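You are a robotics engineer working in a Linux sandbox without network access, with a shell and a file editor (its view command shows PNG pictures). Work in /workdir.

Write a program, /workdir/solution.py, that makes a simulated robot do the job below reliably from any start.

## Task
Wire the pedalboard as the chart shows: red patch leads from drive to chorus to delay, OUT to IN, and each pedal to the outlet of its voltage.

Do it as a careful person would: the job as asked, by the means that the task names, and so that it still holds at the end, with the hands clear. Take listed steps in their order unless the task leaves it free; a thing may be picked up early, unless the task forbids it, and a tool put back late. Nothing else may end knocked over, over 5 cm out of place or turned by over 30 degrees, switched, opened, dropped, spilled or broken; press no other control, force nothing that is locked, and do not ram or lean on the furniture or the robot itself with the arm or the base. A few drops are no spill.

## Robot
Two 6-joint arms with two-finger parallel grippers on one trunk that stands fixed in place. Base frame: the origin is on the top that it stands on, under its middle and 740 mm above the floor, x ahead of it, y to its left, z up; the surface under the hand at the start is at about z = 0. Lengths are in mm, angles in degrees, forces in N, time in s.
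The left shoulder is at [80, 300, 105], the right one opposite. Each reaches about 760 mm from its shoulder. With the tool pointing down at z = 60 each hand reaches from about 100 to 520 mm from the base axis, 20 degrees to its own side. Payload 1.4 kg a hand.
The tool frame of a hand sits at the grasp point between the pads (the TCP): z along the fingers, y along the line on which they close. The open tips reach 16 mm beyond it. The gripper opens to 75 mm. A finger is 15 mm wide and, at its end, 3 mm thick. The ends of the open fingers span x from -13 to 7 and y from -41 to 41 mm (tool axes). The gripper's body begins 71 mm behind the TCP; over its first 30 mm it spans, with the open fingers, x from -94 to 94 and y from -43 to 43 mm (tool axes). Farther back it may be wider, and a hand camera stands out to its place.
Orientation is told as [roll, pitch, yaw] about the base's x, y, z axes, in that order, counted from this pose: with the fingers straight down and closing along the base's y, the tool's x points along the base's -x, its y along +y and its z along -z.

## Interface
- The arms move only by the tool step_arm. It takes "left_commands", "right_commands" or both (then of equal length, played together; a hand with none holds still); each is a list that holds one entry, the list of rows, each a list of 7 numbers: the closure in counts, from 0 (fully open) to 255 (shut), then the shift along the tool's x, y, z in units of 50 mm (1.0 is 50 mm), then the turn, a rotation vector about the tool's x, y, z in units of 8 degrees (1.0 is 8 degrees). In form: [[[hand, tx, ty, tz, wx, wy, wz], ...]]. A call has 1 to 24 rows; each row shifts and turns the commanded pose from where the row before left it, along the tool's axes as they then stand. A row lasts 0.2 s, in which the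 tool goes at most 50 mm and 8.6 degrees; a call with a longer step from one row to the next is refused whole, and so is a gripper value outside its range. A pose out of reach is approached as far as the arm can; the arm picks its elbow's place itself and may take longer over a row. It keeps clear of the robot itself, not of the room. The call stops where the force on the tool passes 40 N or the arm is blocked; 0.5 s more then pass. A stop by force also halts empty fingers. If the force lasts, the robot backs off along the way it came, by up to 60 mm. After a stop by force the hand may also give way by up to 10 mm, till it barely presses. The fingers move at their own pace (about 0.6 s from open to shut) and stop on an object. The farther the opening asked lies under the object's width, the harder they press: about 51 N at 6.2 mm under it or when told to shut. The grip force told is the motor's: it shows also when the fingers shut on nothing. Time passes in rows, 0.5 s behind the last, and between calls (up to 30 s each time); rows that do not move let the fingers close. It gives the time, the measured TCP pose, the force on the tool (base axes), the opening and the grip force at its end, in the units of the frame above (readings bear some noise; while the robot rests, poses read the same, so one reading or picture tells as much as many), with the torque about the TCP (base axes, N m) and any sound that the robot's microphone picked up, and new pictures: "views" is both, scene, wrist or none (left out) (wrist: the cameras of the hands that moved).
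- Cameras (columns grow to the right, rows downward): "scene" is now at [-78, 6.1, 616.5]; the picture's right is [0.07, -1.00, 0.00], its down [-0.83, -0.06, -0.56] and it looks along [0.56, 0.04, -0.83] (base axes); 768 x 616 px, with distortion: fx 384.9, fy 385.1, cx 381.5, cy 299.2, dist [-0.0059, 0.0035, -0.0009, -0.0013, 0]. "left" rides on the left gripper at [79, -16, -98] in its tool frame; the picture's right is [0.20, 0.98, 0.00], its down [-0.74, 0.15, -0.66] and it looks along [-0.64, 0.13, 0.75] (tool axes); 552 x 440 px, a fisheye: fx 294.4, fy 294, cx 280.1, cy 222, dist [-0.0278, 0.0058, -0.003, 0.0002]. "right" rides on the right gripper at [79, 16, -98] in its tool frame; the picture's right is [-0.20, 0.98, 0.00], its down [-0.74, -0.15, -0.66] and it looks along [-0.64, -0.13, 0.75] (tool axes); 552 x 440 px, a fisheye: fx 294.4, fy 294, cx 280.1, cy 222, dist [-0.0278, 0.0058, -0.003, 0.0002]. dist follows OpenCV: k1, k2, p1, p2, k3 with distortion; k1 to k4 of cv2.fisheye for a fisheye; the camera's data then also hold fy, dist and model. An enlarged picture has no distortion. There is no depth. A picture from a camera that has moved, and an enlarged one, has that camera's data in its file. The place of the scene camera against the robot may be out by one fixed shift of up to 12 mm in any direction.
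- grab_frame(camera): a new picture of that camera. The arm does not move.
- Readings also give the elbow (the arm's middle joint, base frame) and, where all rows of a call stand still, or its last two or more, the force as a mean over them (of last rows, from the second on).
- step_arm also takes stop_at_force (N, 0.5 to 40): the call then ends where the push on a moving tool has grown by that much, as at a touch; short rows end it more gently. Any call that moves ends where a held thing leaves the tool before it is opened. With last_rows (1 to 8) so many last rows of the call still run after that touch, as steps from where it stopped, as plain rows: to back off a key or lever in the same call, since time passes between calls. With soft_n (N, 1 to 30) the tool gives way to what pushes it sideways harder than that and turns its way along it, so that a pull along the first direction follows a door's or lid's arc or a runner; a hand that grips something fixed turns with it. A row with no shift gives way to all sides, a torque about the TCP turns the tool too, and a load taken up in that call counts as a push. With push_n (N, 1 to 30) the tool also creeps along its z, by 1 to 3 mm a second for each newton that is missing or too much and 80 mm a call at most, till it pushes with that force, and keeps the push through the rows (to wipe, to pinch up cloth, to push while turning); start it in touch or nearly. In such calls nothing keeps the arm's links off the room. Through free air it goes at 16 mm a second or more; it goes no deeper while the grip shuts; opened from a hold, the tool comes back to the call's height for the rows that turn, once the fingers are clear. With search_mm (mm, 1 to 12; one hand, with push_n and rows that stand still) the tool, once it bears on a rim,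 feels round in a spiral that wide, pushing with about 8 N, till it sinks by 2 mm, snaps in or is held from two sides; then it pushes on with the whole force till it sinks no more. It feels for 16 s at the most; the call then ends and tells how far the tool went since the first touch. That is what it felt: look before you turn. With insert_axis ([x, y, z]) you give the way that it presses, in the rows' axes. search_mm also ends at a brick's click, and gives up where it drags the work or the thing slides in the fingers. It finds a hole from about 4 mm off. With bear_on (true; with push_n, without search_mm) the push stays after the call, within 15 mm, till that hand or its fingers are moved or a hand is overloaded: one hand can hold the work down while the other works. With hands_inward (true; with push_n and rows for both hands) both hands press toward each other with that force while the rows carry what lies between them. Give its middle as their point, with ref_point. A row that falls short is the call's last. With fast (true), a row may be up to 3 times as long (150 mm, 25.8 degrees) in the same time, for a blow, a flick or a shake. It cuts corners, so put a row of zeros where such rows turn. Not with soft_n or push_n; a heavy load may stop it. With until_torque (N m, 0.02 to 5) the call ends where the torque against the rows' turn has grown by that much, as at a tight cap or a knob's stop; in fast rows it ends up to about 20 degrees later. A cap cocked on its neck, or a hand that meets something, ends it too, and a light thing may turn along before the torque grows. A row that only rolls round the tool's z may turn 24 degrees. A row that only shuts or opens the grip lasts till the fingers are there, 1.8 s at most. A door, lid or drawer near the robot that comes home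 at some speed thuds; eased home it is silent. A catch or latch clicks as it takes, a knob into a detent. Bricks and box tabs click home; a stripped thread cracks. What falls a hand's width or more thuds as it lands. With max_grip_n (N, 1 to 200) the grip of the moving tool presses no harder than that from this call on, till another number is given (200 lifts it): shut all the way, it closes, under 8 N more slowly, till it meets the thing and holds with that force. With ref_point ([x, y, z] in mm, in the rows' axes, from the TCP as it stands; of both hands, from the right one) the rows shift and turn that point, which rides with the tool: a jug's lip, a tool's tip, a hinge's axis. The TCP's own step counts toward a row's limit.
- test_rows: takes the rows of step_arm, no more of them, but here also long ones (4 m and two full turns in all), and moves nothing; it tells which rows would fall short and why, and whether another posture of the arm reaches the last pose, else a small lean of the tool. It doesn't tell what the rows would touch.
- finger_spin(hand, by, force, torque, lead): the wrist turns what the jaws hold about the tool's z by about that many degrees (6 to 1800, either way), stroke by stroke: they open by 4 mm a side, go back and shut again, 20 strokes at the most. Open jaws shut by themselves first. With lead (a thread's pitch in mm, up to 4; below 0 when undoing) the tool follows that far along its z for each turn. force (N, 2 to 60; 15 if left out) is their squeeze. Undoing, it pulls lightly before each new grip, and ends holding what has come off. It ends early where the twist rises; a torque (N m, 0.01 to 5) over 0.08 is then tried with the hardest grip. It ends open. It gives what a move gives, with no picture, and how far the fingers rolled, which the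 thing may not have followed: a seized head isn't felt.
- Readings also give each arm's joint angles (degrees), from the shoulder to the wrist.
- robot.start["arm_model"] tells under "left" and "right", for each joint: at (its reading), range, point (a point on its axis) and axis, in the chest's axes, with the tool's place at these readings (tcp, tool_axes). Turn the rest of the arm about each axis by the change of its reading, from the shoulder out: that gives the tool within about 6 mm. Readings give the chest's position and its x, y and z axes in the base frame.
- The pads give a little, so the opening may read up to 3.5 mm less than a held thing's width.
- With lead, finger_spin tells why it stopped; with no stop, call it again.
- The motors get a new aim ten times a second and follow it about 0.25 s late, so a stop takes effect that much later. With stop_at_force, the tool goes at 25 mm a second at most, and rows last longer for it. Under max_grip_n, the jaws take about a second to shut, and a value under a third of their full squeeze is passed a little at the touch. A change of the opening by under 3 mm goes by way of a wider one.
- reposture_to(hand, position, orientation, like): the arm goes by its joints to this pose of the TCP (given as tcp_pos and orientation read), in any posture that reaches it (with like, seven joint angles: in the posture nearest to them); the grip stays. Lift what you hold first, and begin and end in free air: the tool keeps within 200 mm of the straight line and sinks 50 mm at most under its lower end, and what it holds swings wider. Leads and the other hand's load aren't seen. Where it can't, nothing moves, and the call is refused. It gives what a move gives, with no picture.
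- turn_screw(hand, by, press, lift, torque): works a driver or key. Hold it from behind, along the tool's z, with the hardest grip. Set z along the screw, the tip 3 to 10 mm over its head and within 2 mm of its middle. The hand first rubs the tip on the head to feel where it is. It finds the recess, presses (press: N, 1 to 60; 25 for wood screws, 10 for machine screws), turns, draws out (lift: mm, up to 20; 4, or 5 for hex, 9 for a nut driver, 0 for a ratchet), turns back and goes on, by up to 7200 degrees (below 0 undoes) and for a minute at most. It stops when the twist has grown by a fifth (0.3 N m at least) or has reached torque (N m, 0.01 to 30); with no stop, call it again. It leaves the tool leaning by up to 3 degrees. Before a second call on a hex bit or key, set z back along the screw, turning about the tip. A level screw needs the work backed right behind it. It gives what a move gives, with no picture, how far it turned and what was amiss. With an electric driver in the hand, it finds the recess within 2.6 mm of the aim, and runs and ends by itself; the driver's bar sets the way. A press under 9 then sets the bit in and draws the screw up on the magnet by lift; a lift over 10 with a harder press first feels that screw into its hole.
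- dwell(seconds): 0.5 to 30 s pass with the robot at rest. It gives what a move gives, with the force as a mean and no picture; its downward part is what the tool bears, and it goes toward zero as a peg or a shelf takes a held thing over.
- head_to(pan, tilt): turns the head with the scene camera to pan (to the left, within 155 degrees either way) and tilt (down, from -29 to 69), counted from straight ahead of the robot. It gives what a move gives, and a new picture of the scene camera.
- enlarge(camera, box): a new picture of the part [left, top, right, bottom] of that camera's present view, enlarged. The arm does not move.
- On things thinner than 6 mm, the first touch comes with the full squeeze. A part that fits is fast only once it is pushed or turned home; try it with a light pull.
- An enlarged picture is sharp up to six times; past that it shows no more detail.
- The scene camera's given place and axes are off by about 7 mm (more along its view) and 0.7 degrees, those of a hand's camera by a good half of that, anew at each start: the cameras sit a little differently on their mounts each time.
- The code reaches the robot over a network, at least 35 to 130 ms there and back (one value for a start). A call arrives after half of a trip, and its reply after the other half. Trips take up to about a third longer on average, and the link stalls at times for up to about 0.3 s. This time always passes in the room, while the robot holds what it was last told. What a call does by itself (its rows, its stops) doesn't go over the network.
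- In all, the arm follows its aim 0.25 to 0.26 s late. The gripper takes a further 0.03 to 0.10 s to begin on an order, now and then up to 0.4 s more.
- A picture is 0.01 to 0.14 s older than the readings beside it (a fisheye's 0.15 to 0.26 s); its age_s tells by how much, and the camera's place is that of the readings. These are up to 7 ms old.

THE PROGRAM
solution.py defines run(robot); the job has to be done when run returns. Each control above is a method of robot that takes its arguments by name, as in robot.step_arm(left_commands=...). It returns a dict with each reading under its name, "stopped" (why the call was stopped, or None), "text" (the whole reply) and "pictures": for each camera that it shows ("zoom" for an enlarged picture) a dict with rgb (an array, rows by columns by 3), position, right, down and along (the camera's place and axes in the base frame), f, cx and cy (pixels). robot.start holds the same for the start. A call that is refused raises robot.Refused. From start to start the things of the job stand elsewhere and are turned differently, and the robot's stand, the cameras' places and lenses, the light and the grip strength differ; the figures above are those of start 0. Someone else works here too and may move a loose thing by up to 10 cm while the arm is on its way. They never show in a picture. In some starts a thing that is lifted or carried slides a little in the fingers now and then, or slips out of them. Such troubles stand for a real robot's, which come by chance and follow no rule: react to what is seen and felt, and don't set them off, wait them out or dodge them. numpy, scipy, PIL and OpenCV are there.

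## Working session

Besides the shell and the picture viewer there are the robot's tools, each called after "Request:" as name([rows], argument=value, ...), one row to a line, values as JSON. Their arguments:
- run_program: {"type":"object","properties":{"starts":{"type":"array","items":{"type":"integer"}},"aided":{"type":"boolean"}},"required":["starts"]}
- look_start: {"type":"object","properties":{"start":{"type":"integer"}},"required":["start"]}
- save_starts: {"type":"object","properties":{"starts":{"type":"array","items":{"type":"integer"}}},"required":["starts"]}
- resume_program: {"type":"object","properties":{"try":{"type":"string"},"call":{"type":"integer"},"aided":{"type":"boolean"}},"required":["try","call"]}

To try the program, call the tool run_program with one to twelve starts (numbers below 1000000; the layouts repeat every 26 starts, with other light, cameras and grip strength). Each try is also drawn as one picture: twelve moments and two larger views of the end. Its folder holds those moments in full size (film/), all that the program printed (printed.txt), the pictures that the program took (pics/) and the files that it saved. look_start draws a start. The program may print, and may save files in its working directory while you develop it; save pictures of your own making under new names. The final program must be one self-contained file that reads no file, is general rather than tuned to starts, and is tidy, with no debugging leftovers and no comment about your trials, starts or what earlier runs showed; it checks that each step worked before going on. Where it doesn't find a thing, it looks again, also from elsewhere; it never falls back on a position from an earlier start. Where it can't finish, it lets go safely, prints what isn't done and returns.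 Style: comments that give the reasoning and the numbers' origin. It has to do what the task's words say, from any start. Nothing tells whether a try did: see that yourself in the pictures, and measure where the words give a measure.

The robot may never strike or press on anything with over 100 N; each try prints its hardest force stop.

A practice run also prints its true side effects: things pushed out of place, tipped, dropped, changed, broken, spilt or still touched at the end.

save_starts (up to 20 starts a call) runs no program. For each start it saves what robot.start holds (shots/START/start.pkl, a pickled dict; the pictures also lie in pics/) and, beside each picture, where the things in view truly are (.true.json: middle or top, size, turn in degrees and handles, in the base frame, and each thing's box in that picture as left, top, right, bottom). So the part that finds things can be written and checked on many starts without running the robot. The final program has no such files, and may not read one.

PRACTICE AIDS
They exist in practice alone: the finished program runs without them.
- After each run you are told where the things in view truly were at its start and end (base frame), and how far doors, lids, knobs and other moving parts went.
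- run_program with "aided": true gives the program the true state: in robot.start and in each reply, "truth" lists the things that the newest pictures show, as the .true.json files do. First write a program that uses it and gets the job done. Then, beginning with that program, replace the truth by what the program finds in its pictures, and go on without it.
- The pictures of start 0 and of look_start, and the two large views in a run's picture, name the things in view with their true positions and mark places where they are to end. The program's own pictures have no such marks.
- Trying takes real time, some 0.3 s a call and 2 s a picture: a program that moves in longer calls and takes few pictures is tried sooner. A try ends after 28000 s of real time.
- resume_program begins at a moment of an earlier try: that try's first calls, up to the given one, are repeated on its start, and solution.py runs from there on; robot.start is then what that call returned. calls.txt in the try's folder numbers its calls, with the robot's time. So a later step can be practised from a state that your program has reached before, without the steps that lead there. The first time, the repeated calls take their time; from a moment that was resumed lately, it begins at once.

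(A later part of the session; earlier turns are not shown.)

View /workdir/v/a.png

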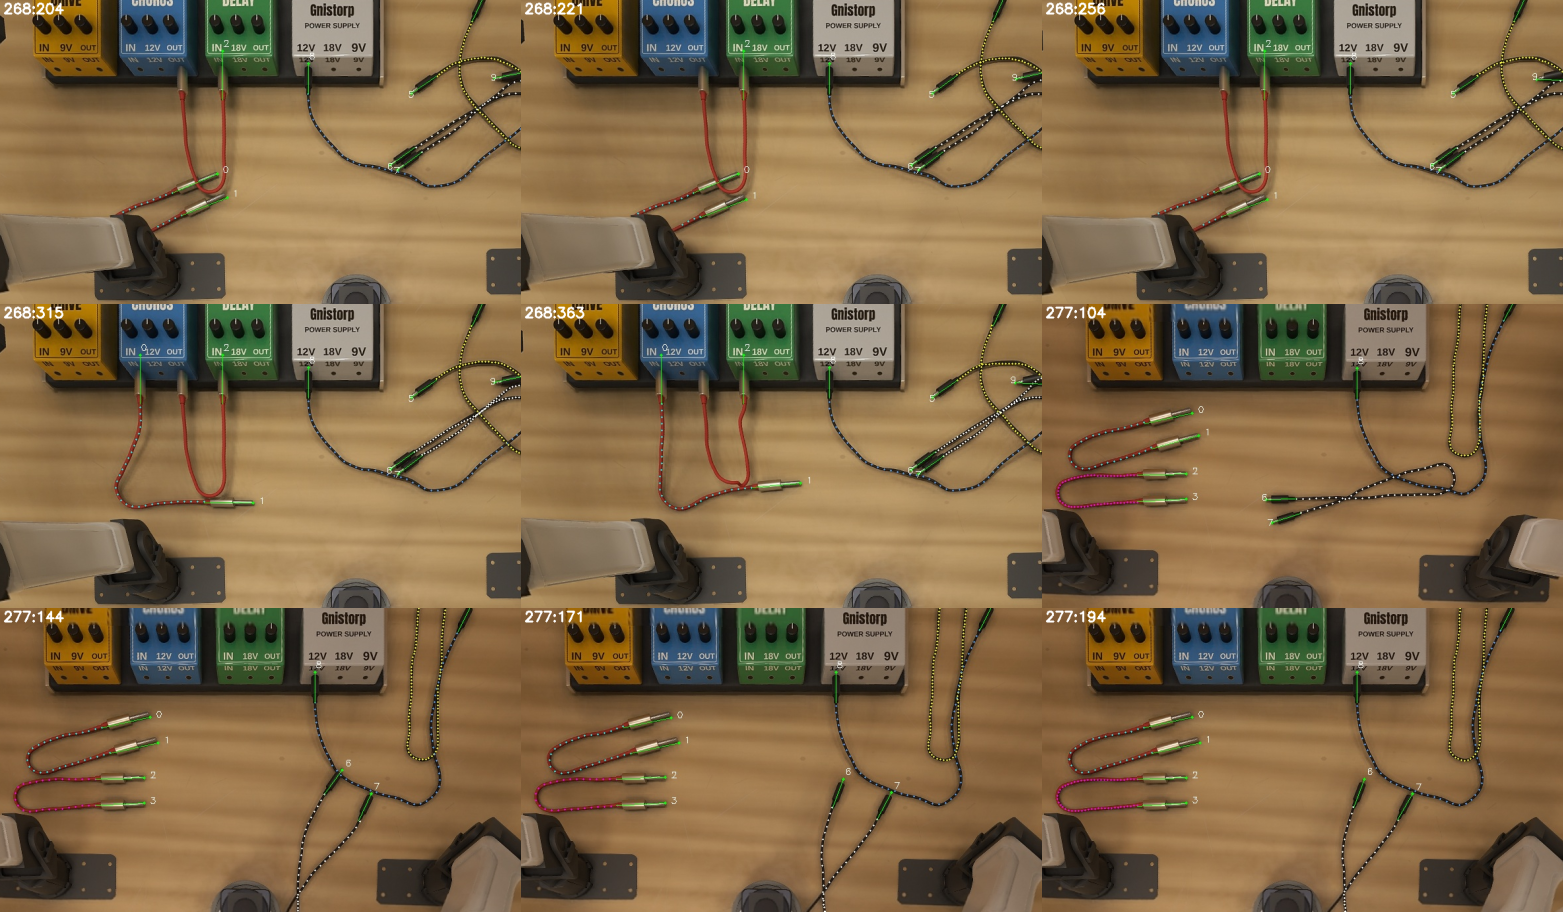

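```bash
cd /workdir && ls && wc -l src/*.py && cat mk.sh && cat fin.py && cat e.py
```

```text
all_src.py
cam.py
coll.npy
coll.npz
coll2.npy
crop.py
d2.py
d3.py
dev.py
e.py
e0.py
ed1.py
ed2.py
ed3.py
ed4.py
ed5.py
ex.py
exp_common.py
fin.py
final.py
fits.py
ins.py
kin.py
m26.py
mem.log
mk.sh
mkset.py
p1.py
p2.py
p3.py
p4.py
p5.py
p50.py
p51.py
p52.py
p6.py
p60.py
p61.py
p62.py
p63.py
p7.py
p70.py
p71.py
p72.py
p73.py
p74.py
p75.py
p8.py
p9.py
pics
po.py
rec.py
runs
set
shots
sm.py
solution.py
src
src_old1
src_old10
src_old11
src_old2
src_old3
src_old4
src_old5
src_old6
src_old7
src_old8
src_old9
start0
t1.py
t10.py
t11.py
t12.py
t13.py
t2.py
t20.py
t21.py
t22.py
t23.py
t24.py
t25.py
t26.py
t27.py
t28.py
t29.py
t3.py
t30.py
t31.py
t32.py
t33.py
t34.py
t35.py
t36.py
t37.py
t38.py
t39.py
t4.py
t40.py
t41.py
t42.py
t43.py
t44.py
t45.py
t46.py
t47.py
t48.py
t49.py
t5.py
t50.py
t51.py
t52.py
t53.py
t54.py
t55.py
t56.py
t57.py
t58.py
t59.py
t6.py
t60.py
t61.py
t62.py
t63.py
t64.py
t65.py
t66.py
t67.py
t68.py
t69.py
t7.py
t70.py
t71.py
t8.py
t9.py
tips.pkl
tl.py
tops.py
v
x1.py
x2.py
   132 src/10_view.py
   192 src/20_board.py
   293 src/30_arm.py
   146 src/40_plug.py
   324 src/50_table.py
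   227 src/60_bench.py
   397 src/70_hand.py
   324 src/80_plan.py
   356 src/90_job.py
  2391 total
cd /workdir; cat src/*.py e.py rec.py > solution.py; python -m pyflakes solution.py 2>/dev/null | grep -v "note\|redefinition"; python -c "compile(open('solution.py').read(),'s','exec')"
"""Builds final.py from src/, without the development prints and notes."""
import ast, glob, re
src=''.join(open(f).read() for f in sorted(glob.glob('/workdir/src/*.py')))
def debug(n):
    if not (isinstance(n,ast.Expr) and isinstance(n.value,ast.Call) and isinstance(n.value.func,ast.Name)): return False
    if n.value.func.id=='note': return True
    if n.value.func.id!='print': return False
    a=n.value.args[0]; a=a.body if isinstance(a,ast.IfExp) else a
    return isinstance(a,ast.Constant) and a.value.startswith(('   ','STEP','SEARCH'))
drop={k for n in ast.walk(ast.parse(src)) if debug(n) for k in range(n.lineno,n.end_lineno+1)}
out=''.join(l for k,l in enumerate(src.splitlines(True),1) if k not in drop)
out=re.sub(r'\n{4,}','\n\n\n',out).rstrip()+'\n'
compile(out,'final','exec'); open('/workdir/final.py','w').write(out)
print(len(out.splitlines()),'lines; longest',max(map(len,out.splitlines())),'; over 120:',sum(len(l)>120 for l in out.splitlines()))
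```

```bash
cd /workdir && cat src/30_arm.py
```

```text
# ---------------------------------------------------------------------------------------------
# The arms
# ---------------------------------------------------------------------------------------------
JOINTS = [0, 1, 3, 4, 5, 6]                       # the third of the seven readings is no joint
UPRIGHT = np.array([0, 0, 0, 0, 90, 0.0])
DOWN = np.diag([-1.0, 1.0, -1.0])                 # the tool's axes at orientation [0, 0, 0]
OPEN = 75.0
STIFFNESS = np.array([80, 80, 80, 10, 10, 10.0])  # N m per radian: read torque against the joints' lag
PLINTH = 91.0                                     # the robot's foot reaches this far ahead
ELBOW = 78.0                                      # the forearm stands out 60 mm from the elbow's middle; and a margin
# Balls round the fingers, the gripper and its camera (x, y, z in tool axes, radius). With the
# shapes in Arm.room they are fitted to what test_rows tells of the robot's body, to within 10 mm.
HULL = np.array([(0, 0, -31, 39), (-47, 0, -88, 65), (85, 0, -99, 22.0)])


class Setback(Exception):
    """A step didn't work. The hand lets go safely, and the job goes on from a fresh look."""


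def tool_pose(p, yaw=0.0, pitch=0.0, roll=0.0):
    """The tool heading along yaw, its fingers pitched that way, and rolled about that heading."""
    return Pose(about(Z, yaw) @ about(X, roll) @ about(Y, -pitch) @ DOWN, p)


class Chain:
    """An arm's kinematics from robot.start["arm_model"], in the base frame: a swing about the
    upright, three pitch joints, and a wrist whose last two axes meet."""

    def __init__(self, start, side):
        model, chest = start["arm_model"][side], np.array(start["chest position"])
        self.rest, self.limits = np.array(model["at"])[JOINTS], np.array(model["range"])[JOINTS]
        self.points, self.axes = np.array(model["point"])[JOINTS] + chest, unit(np.array(model["axis"])[JOINTS])
        self.tool = Pose(np.array(model["tool_axes"]).T, model["tcp"] + chest)
        # Stretched upright, the arm lies in one plane with all axes along the base's. That rids
        # the model of its rounding, so that the closed solution below is exact.
        tool, axes, points = self.frames(UPRIGHT)
        points[:, 1] = tool.p[1] = points[0, 1]
        self.rest, self.axes, self.points, self.tool = UPRIGHT, np.round(axes), points, Pose(np.round(tool.R), tool.p)
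        wrist = np.r_[points[5, :2], points[4, 2]]
        self.wrist = self.tool.inv()(wrist)
        self.links = np.diff([*points[:4], wrist], axis=0) @ [1, 0, 1j]          # as complex numbers in that plane
        self.limits[2, 0] = np.angle(self.links[2] / self.links[1], deg=True) + 10      # never quite straight

    def frames(self, q):
        """The tool's pose, and each joint's axis and a point on it."""
        R, t, axes, points = np.eye(3), np.zeros(3), [], []
        for axis, point, step in zip(self.axes, self.points, turn(self.axes * (q - self.rest)[:, None])):
            axes.append(R @ axis)
            points.append(R @ point + t)
            t, R = t + R @ (point - step @ point), R @ step
        return Pose(R, t) @ self.tool, np.array(axes), np.array(points)

    def pose(self, q):
        return self.frames(q)[0]

    def solve(self, goal):
        """Joint angles for a pose, or for a stack of poses. Too far off, the arm points that way."""
        foot, upper, fore, hand = self.links
        x, y, z = np.moveaxis(goal.R @ self.wrist + goal.p - self.points[0], -1, 0)
        swing = np.arctan2(y, x)
        R = about(Z, -np.degrees(swing)) @ goal.R @ self.tool.R.T
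        pitch = np.arctan2(R[..., 0, 2], R[..., 2, 2]) % (2 * np.pi)
        span = np.hypot(x, y) + 1j * z - foot - hand * np.exp(-1j * pitch)
        bend = (abs(span) ** 2 - abs(upper) ** 2 - abs(fore) ** 2) / (2 * abs(upper * fore))
        elbow = np.arccos(np.clip(bend, -1, 1)) + np.angle(fore / upper)
        shoulder = np.angle((upper + fore * np.exp(-1j * elbow)) / span)
        q = np.stack([swing, shoulder, elbow, pitch - shoulder - elbow, -np.arcsin(R[..., 1, 2].clip(-1, 1)),
                      np.arctan2(R[..., 1, 0], R[..., 1, 1])], -1)
        return UPRIGHT + np.degrees(q) * self.axes.sum(1)

    def elbow(self, q):
        swing, shoulder = np.moveaxis(((q - UPRIGHT) * self.axes.sum(1))[..., :2], -1, 0)
        out = (self.links[0] + self.links[1] * np.exp(-1j * np.radians(shoulder)))[..., None]
        return self.points[0] + out.real * about(Z, swing)[..., 0] + out.imag * Z

    def slack(self, q):
        """Degrees left to the nearest joint limit."""
        return np.minimum(q - self.limits[:, 0], self.limits[:, 1] - q).min(-1)


class Arm:
    """One arm, moved in the board's frame.

    The readings are those of the motors, so the true pose is modelled as the read joints plus an
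    offset each, on a base that stands a little off; every sight of the board refines both.
    Friction lets each joint rest up to `lag` degrees behind its command, so commands lead by
    that much in the direction of travel."""

    def __init__(self, robot, side):
        self.robot, self.side, self.base, self.other = robot, side, Pose(), None
        self.chain = Chain(robot.start, side)
        self.lag = np.array([0.35, 0.82, 0.87, 0.6, 0.58, 0.5])        # both refined by every free move
        self.bias = np.array([0, -0.25, -0.08, -0.1, 0, 0])
        self.wall = -900.0                        # y of the wall on the right
        self.errors = np.zeros(9)                 # six joint offsets, then the base's shift
        self.sights = []
        self.opening, self.holding, self.parked, self.adrift = OPEN, False, False, False
        self.take(robot.start)
        self.restart()
        self.lens = View(robot.start["pictures"][side])
        self.mount = self.read.inv() @ self.lens.told

    def restart(self):
        self.command, self.aim = self.read, self.q
        self.lead = self.load = self.trim = np.zeros(6)

    def take(self, reply):
        """Note a reply's readings. Joints come from the pose, which is told more finely."""
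        get = lambda name: np.array(reply[f"{self.side}_{name}"], float)
        self.read = Pose(Rotation.from_euler("xyz", get("orientation"), degrees=True).as_matrix() @ DOWN,
                         get("tcp_pos"))
        self.q = self.chain.solve(self.read)
        self.gap, self.squeeze = float(get("finger_gap")), float(get("finger_force"))
        self.force = self.base.R @ get("force")
        self.reply = reply

    def pose_at(self, q, errors=None):
        errors = self.errors if errors is None else errors
        return self.base @ self.chain.pose(q + errors[:6]).shifted(errors[6:])

    @property
    def pose(self):
        return self.pose_at(self.q)

    def joints_for(self, pose):
        """The readings at which the tool truly has this pose."""
        return self.chain.solve((self.base.inv() @ pose).shifted(-self.errors[6:])) - self.errors[:6]

    def room(self, pose):
        """How far the hand is from the head's post, the shoulders and the plinth, and the elbow from the wall."""
        tool = (self.base.inv() @ pose).shifted(-self.errors[6:])
        x, y, z = np.moveaxis(HULL[:, :3] @ np.swapaxes(tool.R, -1, -2) + tool.p[..., None, :], -1, 0)
        shoulder = np.hypot(np.hypot(x - 76, np.abs(y) - 300), np.maximum(z - 104, 0))
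        body = np.min([np.hypot(x, y) - 21, shoulder - 56, np.maximum(x - PLINTH, z - 62)], 0) - HULL[:, 3]
        elbow = self.base(self.chain.elbow(self.chain.solve(tool)) + self.errors[6:])
        return np.minimum(body.min(-1), elbow[..., 1] - ELBOW - self.wall)

    def slack(self, pose):
        """Degrees left to the nearest joint limit; a want of room counts in the same way."""
        return np.minimum(self.chain.slack(self.joints_for(pose)), self.room(pose) / 2 + 6)

    def clears(self, tools):
        """Does the robot find no fault with going through these poses, from above the first?"""
        goals = [self.command] + [self.chain.pose(self.joints_for(tool)) for tool in (tools[0].shifted(50 * Z), *tools)]
        steps = [a.inv() @ b for a, b in zip(goals, goals[1:])]
        rows = [[0, *map(float, step.p / 50), *map(float, turn_of(step.R) / 8)] for step in steps]
        text = self.robot.test_rows(**{self.side + "_commands": [rows]})["text"]
        return "robot's body" not in text and "other arm" not in text

    def learn(self, camera):
        """Refit the errors to all true camera poses seen so far (each good to 1 mm, 0.4 degrees)."""
        self.sights.append((self.q, self.base.inv() @ camera))
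        self.refit()

    def refit(self):
        prior = np.array([1, 1, 1, 2, 2, 3, 12, 12, 3.0])

        def misses(errors):
            return np.concatenate([(self.pose_at(q, errors) @ self.mount).minus(self.base @ seen)
                                   / [1, 1, 1, 0.4, 0.4, 0.4] for q, seen in self.sights] + [errors / prior])
        self.errors = least_squares(misses, self.errors, loss="soft_l1", max_nfev=8).x

    def rows_to(self, goal):
        """Rows that take the command to a base-frame pose, within a row's 50 mm and 8.6 degrees."""
        step = self.command.inv() @ goal
        spin = turn_of(step.R)
        n = int(max(1, np.ceil(np.linalg.norm(step.p) / 49), np.ceil(np.linalg.norm(spin) / 8.5)))
        self.command = goal
        return [[self.closure(), *(turn(spin * k / n).T @ step.p / n / 50), *(spin / n / 8)] for k in range(n)]

    def closure(self):
        return round(255 * (1 - self.opening / OPEN))

    def still(self, n):
        return [[self.closure(), 0, 0, 0, 0, 0, 0]] * n

    def play(self, rows):
        """Run rows, 24 to a call. Returns why the arm stopped early, or None."""
        self.heard = ""
        for k in range(0, len(rows), 24):
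            part = [[float(x) for x in row] for row in rows[k:k + 24]]
            reply = self.robot.step_arm(**{self.side + "_commands": [part]})
            self.take(reply)
            self.heard += str(reply.get("heard", ""))
            if reply["stopped"]:
                for arm in (self, self.other):    # a stop leaves both commands about where the arms are
                    arm.take(reply)
                    arm.restart()
                self.adrift = True
                return reply["stopped"]
            if "out of reach" in reply["text"]:
                print("   short:", [l for l in reply["text"].split("\n") if "out of reach" in l])
                self.reset_command()
                return "out of reach"
        return None

    def reset_command(self):
        """Rows add up, so a stop or a row that fell short leaves the command off by an unknown
        amount, which grows with the way travelled. Set it anew, to where the arm is."""
        position, orientation, joints = (self.reply[f"{self.side}_{name}"]
                                         for name in ("tcp_pos", "orientation", "joint angles"))
        self.restart()
        try:
            self.take(self.robot.reposture_to(hand=self.side, position=position, orientation=orientation, like=joints))
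            self.adrift = False
        except self.robot.Refused:
            print("   refused")
            self.adrift = True

    def give(self, q, force, point):
        """How far (degrees) the soft joints give when the tool pushes with `force` at `point`."""
        pose, axes, points = self.chain.frames(q)
        return np.degrees(np.cross(axes, pose(point) - points) @ (self.base.R.T @ force) / 1000 / STIFFNESS)

    def way_through(self, goals, speed):
        """Joint angles along straight lines through poses, `speed` mm apart."""
        path = [self.aim]
        if np.linalg.norm(goals[-1].p - self.pose_at(self.aim).p) > 50:
            self.trim = np.zeros(6)
        least = min(14, self.room(self.pose_at(self.aim)), self.room(goals[-1])) - 1

        def kept_off(pose):                       # the way bends forwards, where there is more room
            return next((p for p in (pose.shifted(d * X) for d in range(0, 150, 3)) if self.room(p) > least), pose)

        for goal in map(kept_off, goals):
            q0, p0 = path[-1], self.pose_at(path[-1]).p
            q1 = self.joints_for(goal)
            if self.chain.slack(q1) < 0:
                raise Setback(f"the {self.side} arm can't reach")
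            n = int(max(1, np.ceil(np.linalg.norm(goal.p - p0) / speed), np.ceil(np.abs(q1 - q0).max() / 7)))
            for t in np.arange(1, n + 1) / n:     # turning as the joints would keeps within their limits
                blend = q0 + t * (q1 - q0)
                q = self.joints_for(kept_off(Pose(self.pose_at(blend).R, p0 + t * (goal.p - p0))))
                path.append(blend if self.chain.slack(q) < 1 else q)
        return path[1:]

    def rows_along(self, way, push=None):
        """push: a force and its point (tool axes) that the tool is to exert at the end."""
        path = [self.aim, *way]
        load = np.zeros(6) if push is None else self.give(path[-1], *push)
        path += [path[-1]] * int(np.abs(load - self.load).max() / 4 + 2 - len(path))
        rows = []
        for before, q, part in zip(path, path[1:], np.linspace(self.load, load, len(path))[1:]):
            self.lead = np.where(np.abs(q - before) > 0.04, np.sign(q - before), self.lead)
            command = np.clip(q + part + self.lead * self.lag + self.bias + self.trim, *(self.chain.limits + [0.7, -0.7]).T)
            rows += self.rows_to(self.chain.pose(command))
        self.aim, self.load, self.parked = path[-1], load, False
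        return rows

    def move(self, *goals, speed=35.0, rest=1, free=True):
        """Go through poses and rest for some rows. Where a free move ends tells of the friction."""
        first = self.q
        stopped = self.play(self.rows_along(self.way_through(goals, speed)) + self.still(rest))
        if free and rest and not stopped:
            miss = ((self.aim - first) * self.lead > 0.5) * np.clip(self.aim - self.q, -0.3, 0.3)
            self.lag += 0.15 * miss * self.lead
            self.bias += 0.25 * miss
        return stopped

    def creep(self, goal, speed=12.0):
        """A short move that starts from where the joints have really come to rest. The friction is
        the same a few millimetres on, so this ends much nearer its goal than a long move does."""
        lag = self.chain.solve(self.command) - self.q - self.load
        self.aim, self.trim = self.q, np.clip(lag - self.lead * self.lag - self.bias, -1.5, 1.5)
        return self.move(goal, speed=speed, free=False)

    def grip(self, opening):
        self.opening = opening
        self.play(self.still(2))

    def park(self):
        """Up and back over the arm's own base, where it hides nothing from the scene camera. The
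        fingers open as wide as they do for a plug, since test_rows reckons with them as they are."""
        if not self.parked:
            out, self.opening = 1 if self.side == "left" else -1, 36
            self.move(self.base @ tool_pose([310, 330 * out, 260], 7 * out, 35), speed=48, rest=0)
            self.parked = True
        if self.adrift:
            self.reset_command()

    def view(self):
        """The hand camera's picture, with the pose that the arm's model gives it."""
        view = View(self.robot.grab_frame(camera=self.side)["pictures"][self.side])
        view.pose = self.pose @ self.mount
        return view

    def zoom(self, points):
        """An enlarged picture of these points, with the pose that the arm's model gives it."""
        self.lens.pose = self.pose @ self.mount
        px = self.lens.pixels(points)
        return enlarged(self.robot, self.side, self.lens, (px.min(0) + px.max(0)) / 2, max(110, np.ptp(px, axis=0).max() + 50))
```

```bash
cd /workdir && cat src/70_hand.py
```

```text
# ---------------------------------------------------------------------------------------------
# What a hand does with a plug or a cable
# ---------------------------------------------------------------------------------------------
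HOVER = 24.0                                      # fingertips over the table for a close look: 10 above a plug
CARRY = 70.0                                      # a carried plug's height: the fingers clear plugged ones by 17
LIFT = 50.0                                       # the least by which an arm must be able to rise from a grip
HANG = BARREL.cable + 2 * BARREL.length - BARREL.grips[0]      # a power lead, from the fingertips to its other tip
TOP = HANG + 100                                  # held this high, it hangs clear of the knobs
HOISTING = np.linspace(130, HANG - 15, 12)        # the hand's heights as it raises a lead
# The hand's heights as it lets a lead down. At first it draws the tip over the table, to stop its swing and aim it.
PAYING_OUT = np.r_[HANG - 15, HANG - 15, np.linspace(HANG - 30, CARRY, 18)]
FLEX = 0.3                                        # mm that the readings run ahead for each newton of push
SKEW = 3.5                                        # mm more on each side for pads that stand 25 degrees askew
FINGER = 22.5                                     # a finger leaning 20 degrees meets a box this far ahead of CORNER


def fingers_at(point, yaw, pitch):
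    """The tool's pose with its fingertips' corners at this point."""
    return tool_pose(point, yaw, pitch) @ Pose(p=-CORNER)


def grip_on(kind, s, pitch, reverse=False):
    """A lying plug's pose in tool axes, with the fingertips on the table s mm behind its tip."""
    return fingers_at(np.zeros(3), 180 * reverse, pitch).inv() @ plug_pose([s, 0, kind.radius], 0)


def opening_for(radius):
    return 2 * radius + 10                        # 5 mm a side: twice the error after a close look


def raised(pose, z):
    return Pose(pose.R, pose.p * [1, 1, 0] + z * Z)


def above(arm, tool, z):
    """The pose raised to this height, or as far as the arm reaches there."""
    return next((raised(tool, h) for h in np.arange(z, tool.p[2], -10) if arm.slack(raised(tool, h)) > 1), tool)


def check_arrival(arm, goal, stopped):
    miss = goal.minus(arm.pose)
    if stopped and (stopped != "out of reach" or np.linalg.norm(miss[:3]) > 8):
        raise Setback(f"the {arm.side} arm was stopped ({stopped})")
    if np.linalg.norm(miss[:3]) > 20 or np.linalg.norm(miss[3:]) > 7:     # friction leaves up to 14 mm and 3 degrees
        print("   held back", miss)
        arm.move(arm.pose, free=False)            # give way, or it would spring off once it lets go
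        raise Setback(f"the {arm.side} arm was held back")


def go(arm, *goals, **options):
    """A move through free air."""
    check_arrival(arm, goals[-1], arm.move(*goals, **options))


def draw(arm, *goals):
    """A move with a lead in the hand, checked every 25 mm. The soft arm yields about 3 mm for each
    newton, so a snag shows before the pull is at the 10 N that draw a plug out of its socket."""
    for q in arm.way_through(goals, 25):
        check_arrival(arm, arm.pose_at(q), arm.play(arm.rows_along([q])))


def come_over(arm, tool):
    """Bring the empty hand to just above a pose, from well above the knobs."""
    go(arm, above(arm, tool, 125), tool.shifted(HOVER * Z), speed=45, rest=2)


def come_down(arm, tool, *heights):
    """Lower the fingers by short steps to these heights over a pose on the table. Aimed 1 mm into
    the table, the soft joints rest them on it with a few newtons."""
    for height in heights:
        if arm.creep(tool.shifted(height * Z)):
            raise Setback(f"the {arm.side} arm was stopped on its way down")
        print("   down", height, arm.pose.minus(tool.shifted(height * Z)), arm.force)


def check_hold(arm, radius):
    """The pads give, so the opening reads up to 3 mm under the width of what they hold."""
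    if not -3.2 < arm.gap - 2 * radius < 0.5:
        raise Setback(f"the {arm.side} hand holds {arm.gap:.1f} mm instead of {2 * radius:.1f}")


def enclose(arm, tool, kind, askew):
    """Bring the fingers down round a lying plug. Returns whether they got there, rather than onto it.
    They close to just over its width while they are still above any cable on the table, and so
    sweep none in. If they press already, there is a cable on the plug."""
    come_down(arm, tool, HOVER - 5, HOVER - 8, 6.5)
    arm.holding = True
    arm.grip(2 * kind.radius + 1 + (2 * SKEW + 2) * askew)
    print("   round", arm.gap, arm.squeeze)
    if arm.squeeze > 7:
        raise Setback(f"there is more than the {kind.name} plug between the fingers")
    come_down(arm, tool, -1)
    return arm.pose.p[2] - tool.p[2] < 5.5


def grasp(arm, kind):
    arm.holding = True
    arm.grip(0)
    check_hold(arm, kind.radius)


def pinch(arm, kind):
    """Take a cable lightly, with the fingers asked to go 2 mm under its width: the full squeeze
    would press it into the pads."""
    arm.holding = True
    arm.grip(2 * kind.cable_radius - 2)
    print("   pinch", arm.gap, arm.squeeze)
    if arm.squeeze < 3.5 or arm.gap > 2 * kind.cable_radius + 0.8:
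        raise Setback(f"the {arm.side} hand doesn't feel one {kind.name} cable")


def close_look(arm, kind, guess, sigma, wider=None):
    """The plug's pose in an enlarged picture of the hand camera. Clear outlines score over 0.5.
    wider: the spread for a second search, as a plug that rests on cables can lie askew."""
    view = arm.zoom(guess([0 * X, -kind.length * X]))
    plug, strength = fit_plug(view, kind, guess, sigma, arm.pose, arm.gap)
    if wider and strength < 0.45:
        other, better = fit_plug(view, kind, guess, wider, arm.pose, arm.gap)
        print("   wider", round(strength, 2), round(better, 2))
        if better > max(0.4, strength + 0.08):
            plug, strength = other, better
    print("   fit", round(strength, 2), guess.R.T @ (plug(-kind.back * X) - guess(-kind.back * X)), guess.R.T @ plug.minus(guess)[3:])
    note("fit", view=view.pose, kind=kind.name, guess=guess, plug=plug, tool=arm.pose, gap=arm.gap, sigma=sigma)
    if strength < 0.3:
        raise Setback(f"the {kind.name} plug isn't where it should be")
    return plug


def find_cable(arm, kind, tool):
    """How far to the side of the fingertips' place a cable lies. Red and black are both dark in
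    green; the best line of a cable's width counts, the nearer the better."""
    centre, step, r = tool(CORNER) + kind.cable_radius * Z, 0.4, kind.cable_radius
    view = arm.zoom(centre + np.outer([-20, 20], tool.R[:, 1]))
    offsets, best = np.arange(-40, 41) * step, (0.35, None)
    for angle in range(-24, 25, 8):
        aside = about(Z, angle) @ tool.R[:, 1]
        green = np.nan_to_num(view.sample(grid(centre, aside, np.cross(Z, aside), 16, 7, step))[..., 1])
        dark = ramp(green / (np.percentile(green, 80) + 1), 0.75, 0.45).mean(0)
        band = np.convolve(dark, np.abs(offsets) < r, "same") * step / (2 * r)
        flanks = np.interp(offsets + np.array([[-2 * r - 1], [2 * r + 1]]), offsets, band)
        score = band - 0.3 * flanks.sum(0) - (offsets / 22) ** 2 - (angle / 80) ** 2
        if score.max() > best[0]:
            best = score.max(), offsets[score.argmax()] * aside
    print("   cable at", best)
    if best[1] is None:
        raise Setback(f"the {kind.name} cable isn't where it should be")
    return best[1]


def let_go(arm):
    """Open just enough and rise straight up."""
    arm.grip(min(arm.gap + 9, OPEN) if arm.holding else arm.opening)
    arm.holding = False
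    tool = arm.pose
    arm.move(above(arm, tool, tool.p[2] + 20), above(arm, tool, max(tool.p[2] + 25, 120)), speed=30, rest=0)


def tilted(kind, plug, rise):
    """A plug's pose, turned about its middle to point this many degrees upwards."""
    ahead = (kind.pin + kind.body / 2) * X
    R = about(Z, heading(plug.R[:, 0])) @ about(Y, -rise)
    return Pose(R, plug(-ahead) + R @ ahead)


def pick(bench, arm, end, tool, held, height):
    """Take a lying plug and lift it to a height. Its cable may hold its tail up, and the hand then
    leans with it as far as it can. Returns its pose in tool axes, as near to `held` as that allows."""
    kind, plug, opening = end.kind, end.seen.pose, arm.opening
    swing = plug.inv() @ tool @ held              # how the closing fingers will turn it
    come_over(arm, tool)
    for again in (True, False):
        plug = close_look(arm, kind, plug, [5, 5, 2.5, 2, 6], [8, 8, 6, 10, 16])
        rise = np.degrees(np.arcsin(plug.R[2, 0]))
        rise *= abs(rise) > 7                     # less is the fit's own error
        plug = tilted(kind, plug, rise)
        tools = [tilted(kind, plug, share * rise) @ swing @ held.inv() for share in (1, 0.7, 0.4, 0)]
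        tool = next((t for t in tools if arm.slack(t) > 2 and bench.room(t, arm.opening) > 1), tools[-1])
        end.stirred = end.mate.stirred = True
        if rise:
            print("   tilted", rise, tool.minus(tools[0]))
            go(arm, tool.shifted((HOVER + 5) * Z), speed=15)
        if enclose(arm, tool, kind, abs(swing.R[1, 0]) > 0.1) or not again:
            break
        arm.grip(opening)
        go(arm, arm.pose.shifted(15 * Z), tool.shifted(HOVER * Z), speed=15, rest=2)
    grasp(arm, kind)
    # Near the board it may lie under the deck or a plugged plug, so draw it out low first.
    x, y, _ = plug([0 * X, -kind.length * X]).T
    out = tool.shifted([-max(0, x.max() + 48) * (np.abs(y).min() < BOARD[1][1] and x.min() < 0), 0, 5])
    draw(arm, tool.shifted(3 * Z), out, above(arm, out, tool.p[2] + height))
    print("   gap", arm.gap)
    check_hold(arm, kind.radius)
    return tool.inv() @ plug @ swing


def lay(arm, end, held, spot, via=()):
    """Put the held plug down at a spot, without a drop."""
    tool = spot.pose @ held.inv()
    draw(arm, *[plug @ held.inv() for plug in via], tool.shifted(LIFT * Z))
    check_hold(arm, end.kind.radius)
    arm.move(tool.shifted(10 * Z), tool, speed=15, free=False)
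    end.places, end.laid = [spot], True
    let_go(arm)


def tow(arm, end, tool, goal):
    """Pinch a lead's cable and draw it low over the table, so that the plug follows from under
    whatever lies on it. 15 mm clears other cables and plugs."""
    come_over(arm, tool)
    tool = tool.shifted(find_cable(arm, end.kind, tool))
    end.stirred = end.mate.stirred = True
    come_down(arm, tool, HOVER - 5, HOVER - 8)
    for height in (-2, -5, -8):                   # till the table holds it back; far from the board the model errs by 5 mm
        come_down(arm, tool, height)
        if arm.pose.p[2] > tool.p[2] + height + 2.5:
            break
    pinch(arm, end.kind)
    draw(arm, tool.shifted(15 * Z), goal.shifted((15 + tool(CORNER)[2]) * Z), goal.shifted(3 * Z))
    print("   towed", arm.gap, arm.pose.minus(goal), arm.force)
    let_go(arm)


def aloft(arm, points, z):
    """The tool's poses with the fingertips this high over points. It heads away from the shoulder,
    and the higher it is the more it pitches up, as the arm's reach demands."""
    points = np.asarray(points, float)
    z = np.broadcast_to(z, points.shape[:-1])
    yaw = heading((points - arm.base(arm.chain.points[0])[:2]).T)
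    return fingers_at(points @ [X, Y] + z[..., None] * Z, yaw, np.interp(z, (160, 290, TOP), (20, 45, 125)))


def glide(arm, point, z):
    """A move that starts and ends gently. It lasts for three swings of the hanging lead, and so adds
    next to none. It bends round the shoulder, near which the arm would have to swing too fast."""
    shoulder, start, t = arm.base(arm.chain.points[0])[:2], arm.pose_at(arm.aim)(CORNER), np.linspace(0, 1, 23)
    way = start + np.outer(t - np.sin(2 * np.pi * t) / (2 * np.pi), [*point, z] - start)
    out = np.linalg.norm(way[:, :2] - shoulder, axis=1, keepdims=True)
    points = shoulder + unit(way[:, :2] - shoulder) * np.maximum(out, min(out[0, 0], out[-1, 0], 260))
    go(arm, *[aloft(arm, p, h) for p, h in zip(points[1:], way[1:, 2])], speed=49, free=False)


def hoist(arm, end, point):
    """Raise the held plug over a point till its whole lead hangs free of all the others. A free
    lead bends the soft wrist by under 2 degrees; each newton of pull adds about one."""
    for z in HOISTING:
        tool = aloft(arm, point, z)
        go(arm, tool, speed=25, free=False)
        print("   up", round(z), tool.minus(arm.pose), arm.gap)
        if np.linalg.norm(tool.minus(arm.pose)[3:]) > 4:
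            end.caught = end.mate.caught = True
            raise Setback(f"the {end.kind.name} lead is caught")
    glide(arm, point, TOP)
    check_hold(arm, end.kind.radius)


def pay_out(arm, end, path):
    """Let the hanging lead down along a path. Its other plug comes to lie at the start, pointing away from it."""
    glide(arm, path[0], TOP)
    glide(arm, path[0], PAYING_OUT[0])
    go(arm, *[aloft(arm, point, z) for point, z in zip(path[1:-1], PAYING_OUT[1:-1])], speed=22, rest=0)
    check_hold(arm, end.kind.radius)


class Plugging:
    """A plug in the hand on its way into a socket, steered by the hand camera."""

    def __init__(self, bench, arm, end, socket, held):
        self.bench, self.arm, self.end, self.socket, self.held = bench, arm, end, socket, held
        self.kind, self.mouth = end.kind, Pose(p=SOCKETS[socket] + MOUTH)
        self.error = np.zeros(6)                  # the plug's true pose against the arm's model of it
        self.misjudged = np.zeros(3)              # where the camera shows the plug, against where it is

    def tool_at(self, depth, aside=np.zeros(3)):
        return self.mouth.shifted(depth * X + aside).nudged(-self.error) @ self.held.inv()

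    def felt(self):
        """The tip's place against the socket's mouth, by the readings."""
        return (self.arm.pose @ self.held).p + self.error[:3] - self.mouth.p

    def seen(self, learn=False):
        """The same by the camera, which also brings the error up to date."""
        arm, tool = self.arm, self.bench.sight(self.arm)
        if tool is None:
            raise Setback("the hand camera doesn't find the board where it was")
        if learn and np.linalg.norm(tool.p - arm.pose.p) < 8:
            arm.learn(tool @ arm.mount)
        self.error = (tool @ self.held).shifted(-self.misjudged).minus(arm.pose @ self.held)
        print("   tip", (tool @ self.held).minus(self.mouth), arm.force, arm.gap)
        return self.felt()

    def pushing(self, depth, force, speed):
        way = self.arm.way_through([self.tool_at(depth + FLEX * force)], speed)
        return self.arm.rows_along(way, (force * X, self.held.p))

    def look_at_grip(self):
        """See how the plug really sits in the fingers."""
        arm = self.arm
        check_hold(arm, self.kind.radius)
        self.held = arm.pose.inv() @ close_look(arm, self.kind, arm.pose @ self.held, [3.5, 0.8, 2, 4, 1.5])
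        if -self.held.inv()(CORNER)[0] < 0.6 * self.kind.home + FINGER:       # from there it can be pushed on
            raise Setback("the grip is too near the tip for the plug to go in")

    def approach(self, via, height):
        """Come down before the socket, once the board is seen to be still in its place."""
        arm, rise = self.arm, (height - SOCKET_Z) * Z
        depth = next((d for d in (-28, -22) if arm.room(self.tool_at(d, rise)) > 10), -16)
        draw(arm, *[plug @ self.held.inv() for plug in via], self.tool_at(depth, rise))
        arm.play(arm.still(1))
        check_hold(arm, self.kind.radius)
        self.seen()
        go(arm, self.tool_at(-16), rest=2)

    def set_in(self):
        """Set the tip into the mouth; its chamfer finds the hole from 2 mm off. The push comes
        only then, as in free air the wrist would carry the tip upwards."""
        arm = self.arm
        self.look_at_grip()
        self.seen(learn=True)
        go(arm, self.tool_at(-13), self.tool_at(-9), speed=6, rest=2)
        self.seen()
        for step in range(5):
            depth = self.felt()[0]
            if depth > -3:                        # no room left to line up in
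                go(arm, self.tool_at(-12), self.tool_at(-9), speed=6)
            arm.creep(self.tool_at(max(self.felt()[0] + 1.5, -6)), 6)
            print("   before", self.felt())
            if np.linalg.norm(self.felt()[1:]) < 0.7 + 0.15 * step:
                break
        arm.creep(self.tool_at(3), 4)
        print("   touched", self.felt())
        arm.play(self.pushing(3.5, 2, 3) + arm.still(2))
        print("   entered", self.felt())

    def press(self):
        """Push till the plug snaps home. The aim sweeps ahead at a steady force, which keeps the
        wrist from bending and jamming the pin. Over 16 N the board would slide. Between the pushes
        the arm relaxes, which lets a tip on the rim slide in. Returns the depth that it gets to."""
        arm, kind, depth = self.arm, self.kind, self.felt()[0]
        self.end.socket, self.end.seen, self.end.home = self.socket, None, False
        for k, force in enumerate(kind.forces):
            arm.play(self.pushing(depth - 1, force, 4) + self.pushing(kind.home + 1, force, 2.2) + arm.still(1))
            heard = arm.heard
            print("   pushed", force, self.felt(), arm.force, arm.heard)
            arm.play(self.pushing(min(self.felt()[0] - FLEX * force, kind.home), 0, 4) + arm.still(1))
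            depth = kind.home if "snap" in heard + arm.heard else self.seen()[0]
            self.end.home = depth > kind.home - 0.7
            if self.end.home or depth < (0.5, 3.5, 3.5)[k]:
                break
        return depth

    def insert(self):
        """Bring the plug from before its socket into it, and let go."""
        for _ in range(3):
            self.set_in()
            depth = self.press()
            if depth >= 3.5:
                return let_go(self.arm)
            # The tip stands on the face, so whatever depth the camera showed was its own error,
            # which lies along its line of sight.
            self.end.socket = None
            ray = self.mouth.p - (self.arm.pose @ self.arm.mount).p
            self.misjudged = self.misjudged + np.clip(depth, -2.5, 2.5) * ray / ray[0]
            print("   on the rim", depth, self.misjudged)
            go(self.arm, self.tool_at(-16), speed=8, rest=2, free=False)
        raise Setback(f"the {self.kind.name} plug doesn't enter its socket")

    def take_again(self, depth):
        """Take hold of a plug that sits part of the way in its socket."""
        arm = self.arm
        arm.opening = opening_for(self.kind.radius)
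        come_over(arm, self.tool_at(depth))
        self.seen()
        try:
            plug = close_look(arm, self.kind, self.tool_at(depth) @ self.held, [4, 1, 1, 2, 2])
        except Setback:
            self.end.unplug()
            raise
        tool = plug @ self.held.inv()
        go(arm, tool.shifted(HOVER * Z), tool, speed=12)
        grasp(arm, self.kind)

    def pull_out(self):
        """Draw the plug straight out of its socket, and lift it."""
        arm, self.end.home = self.arm, False
        self.take_again(self.kind.home)
        for force in (4, 8, 12):                  # no more than it takes, as the arm springs back when it comes
            arm.play(self.pushing(self.kind.home, -force, 4) + self.pushing(-25, -force, 2.5) + arm.still(1))
            print("   pulled", self.felt(), arm.force, arm.heard)
            if self.felt()[0] < -15:
                self.end.unplug()
                go(arm, self.tool_at(-28), self.tool_at(-28, (CARRY - SOCKET_Z) * Z), speed=15, free=False)
                return check_hold(arm, self.kind.radius)
        arm.move(arm.pose, free=False)
        let_go(arm)
        raise Setback(f"the {self.kind.name} plug doesn't come out")
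```

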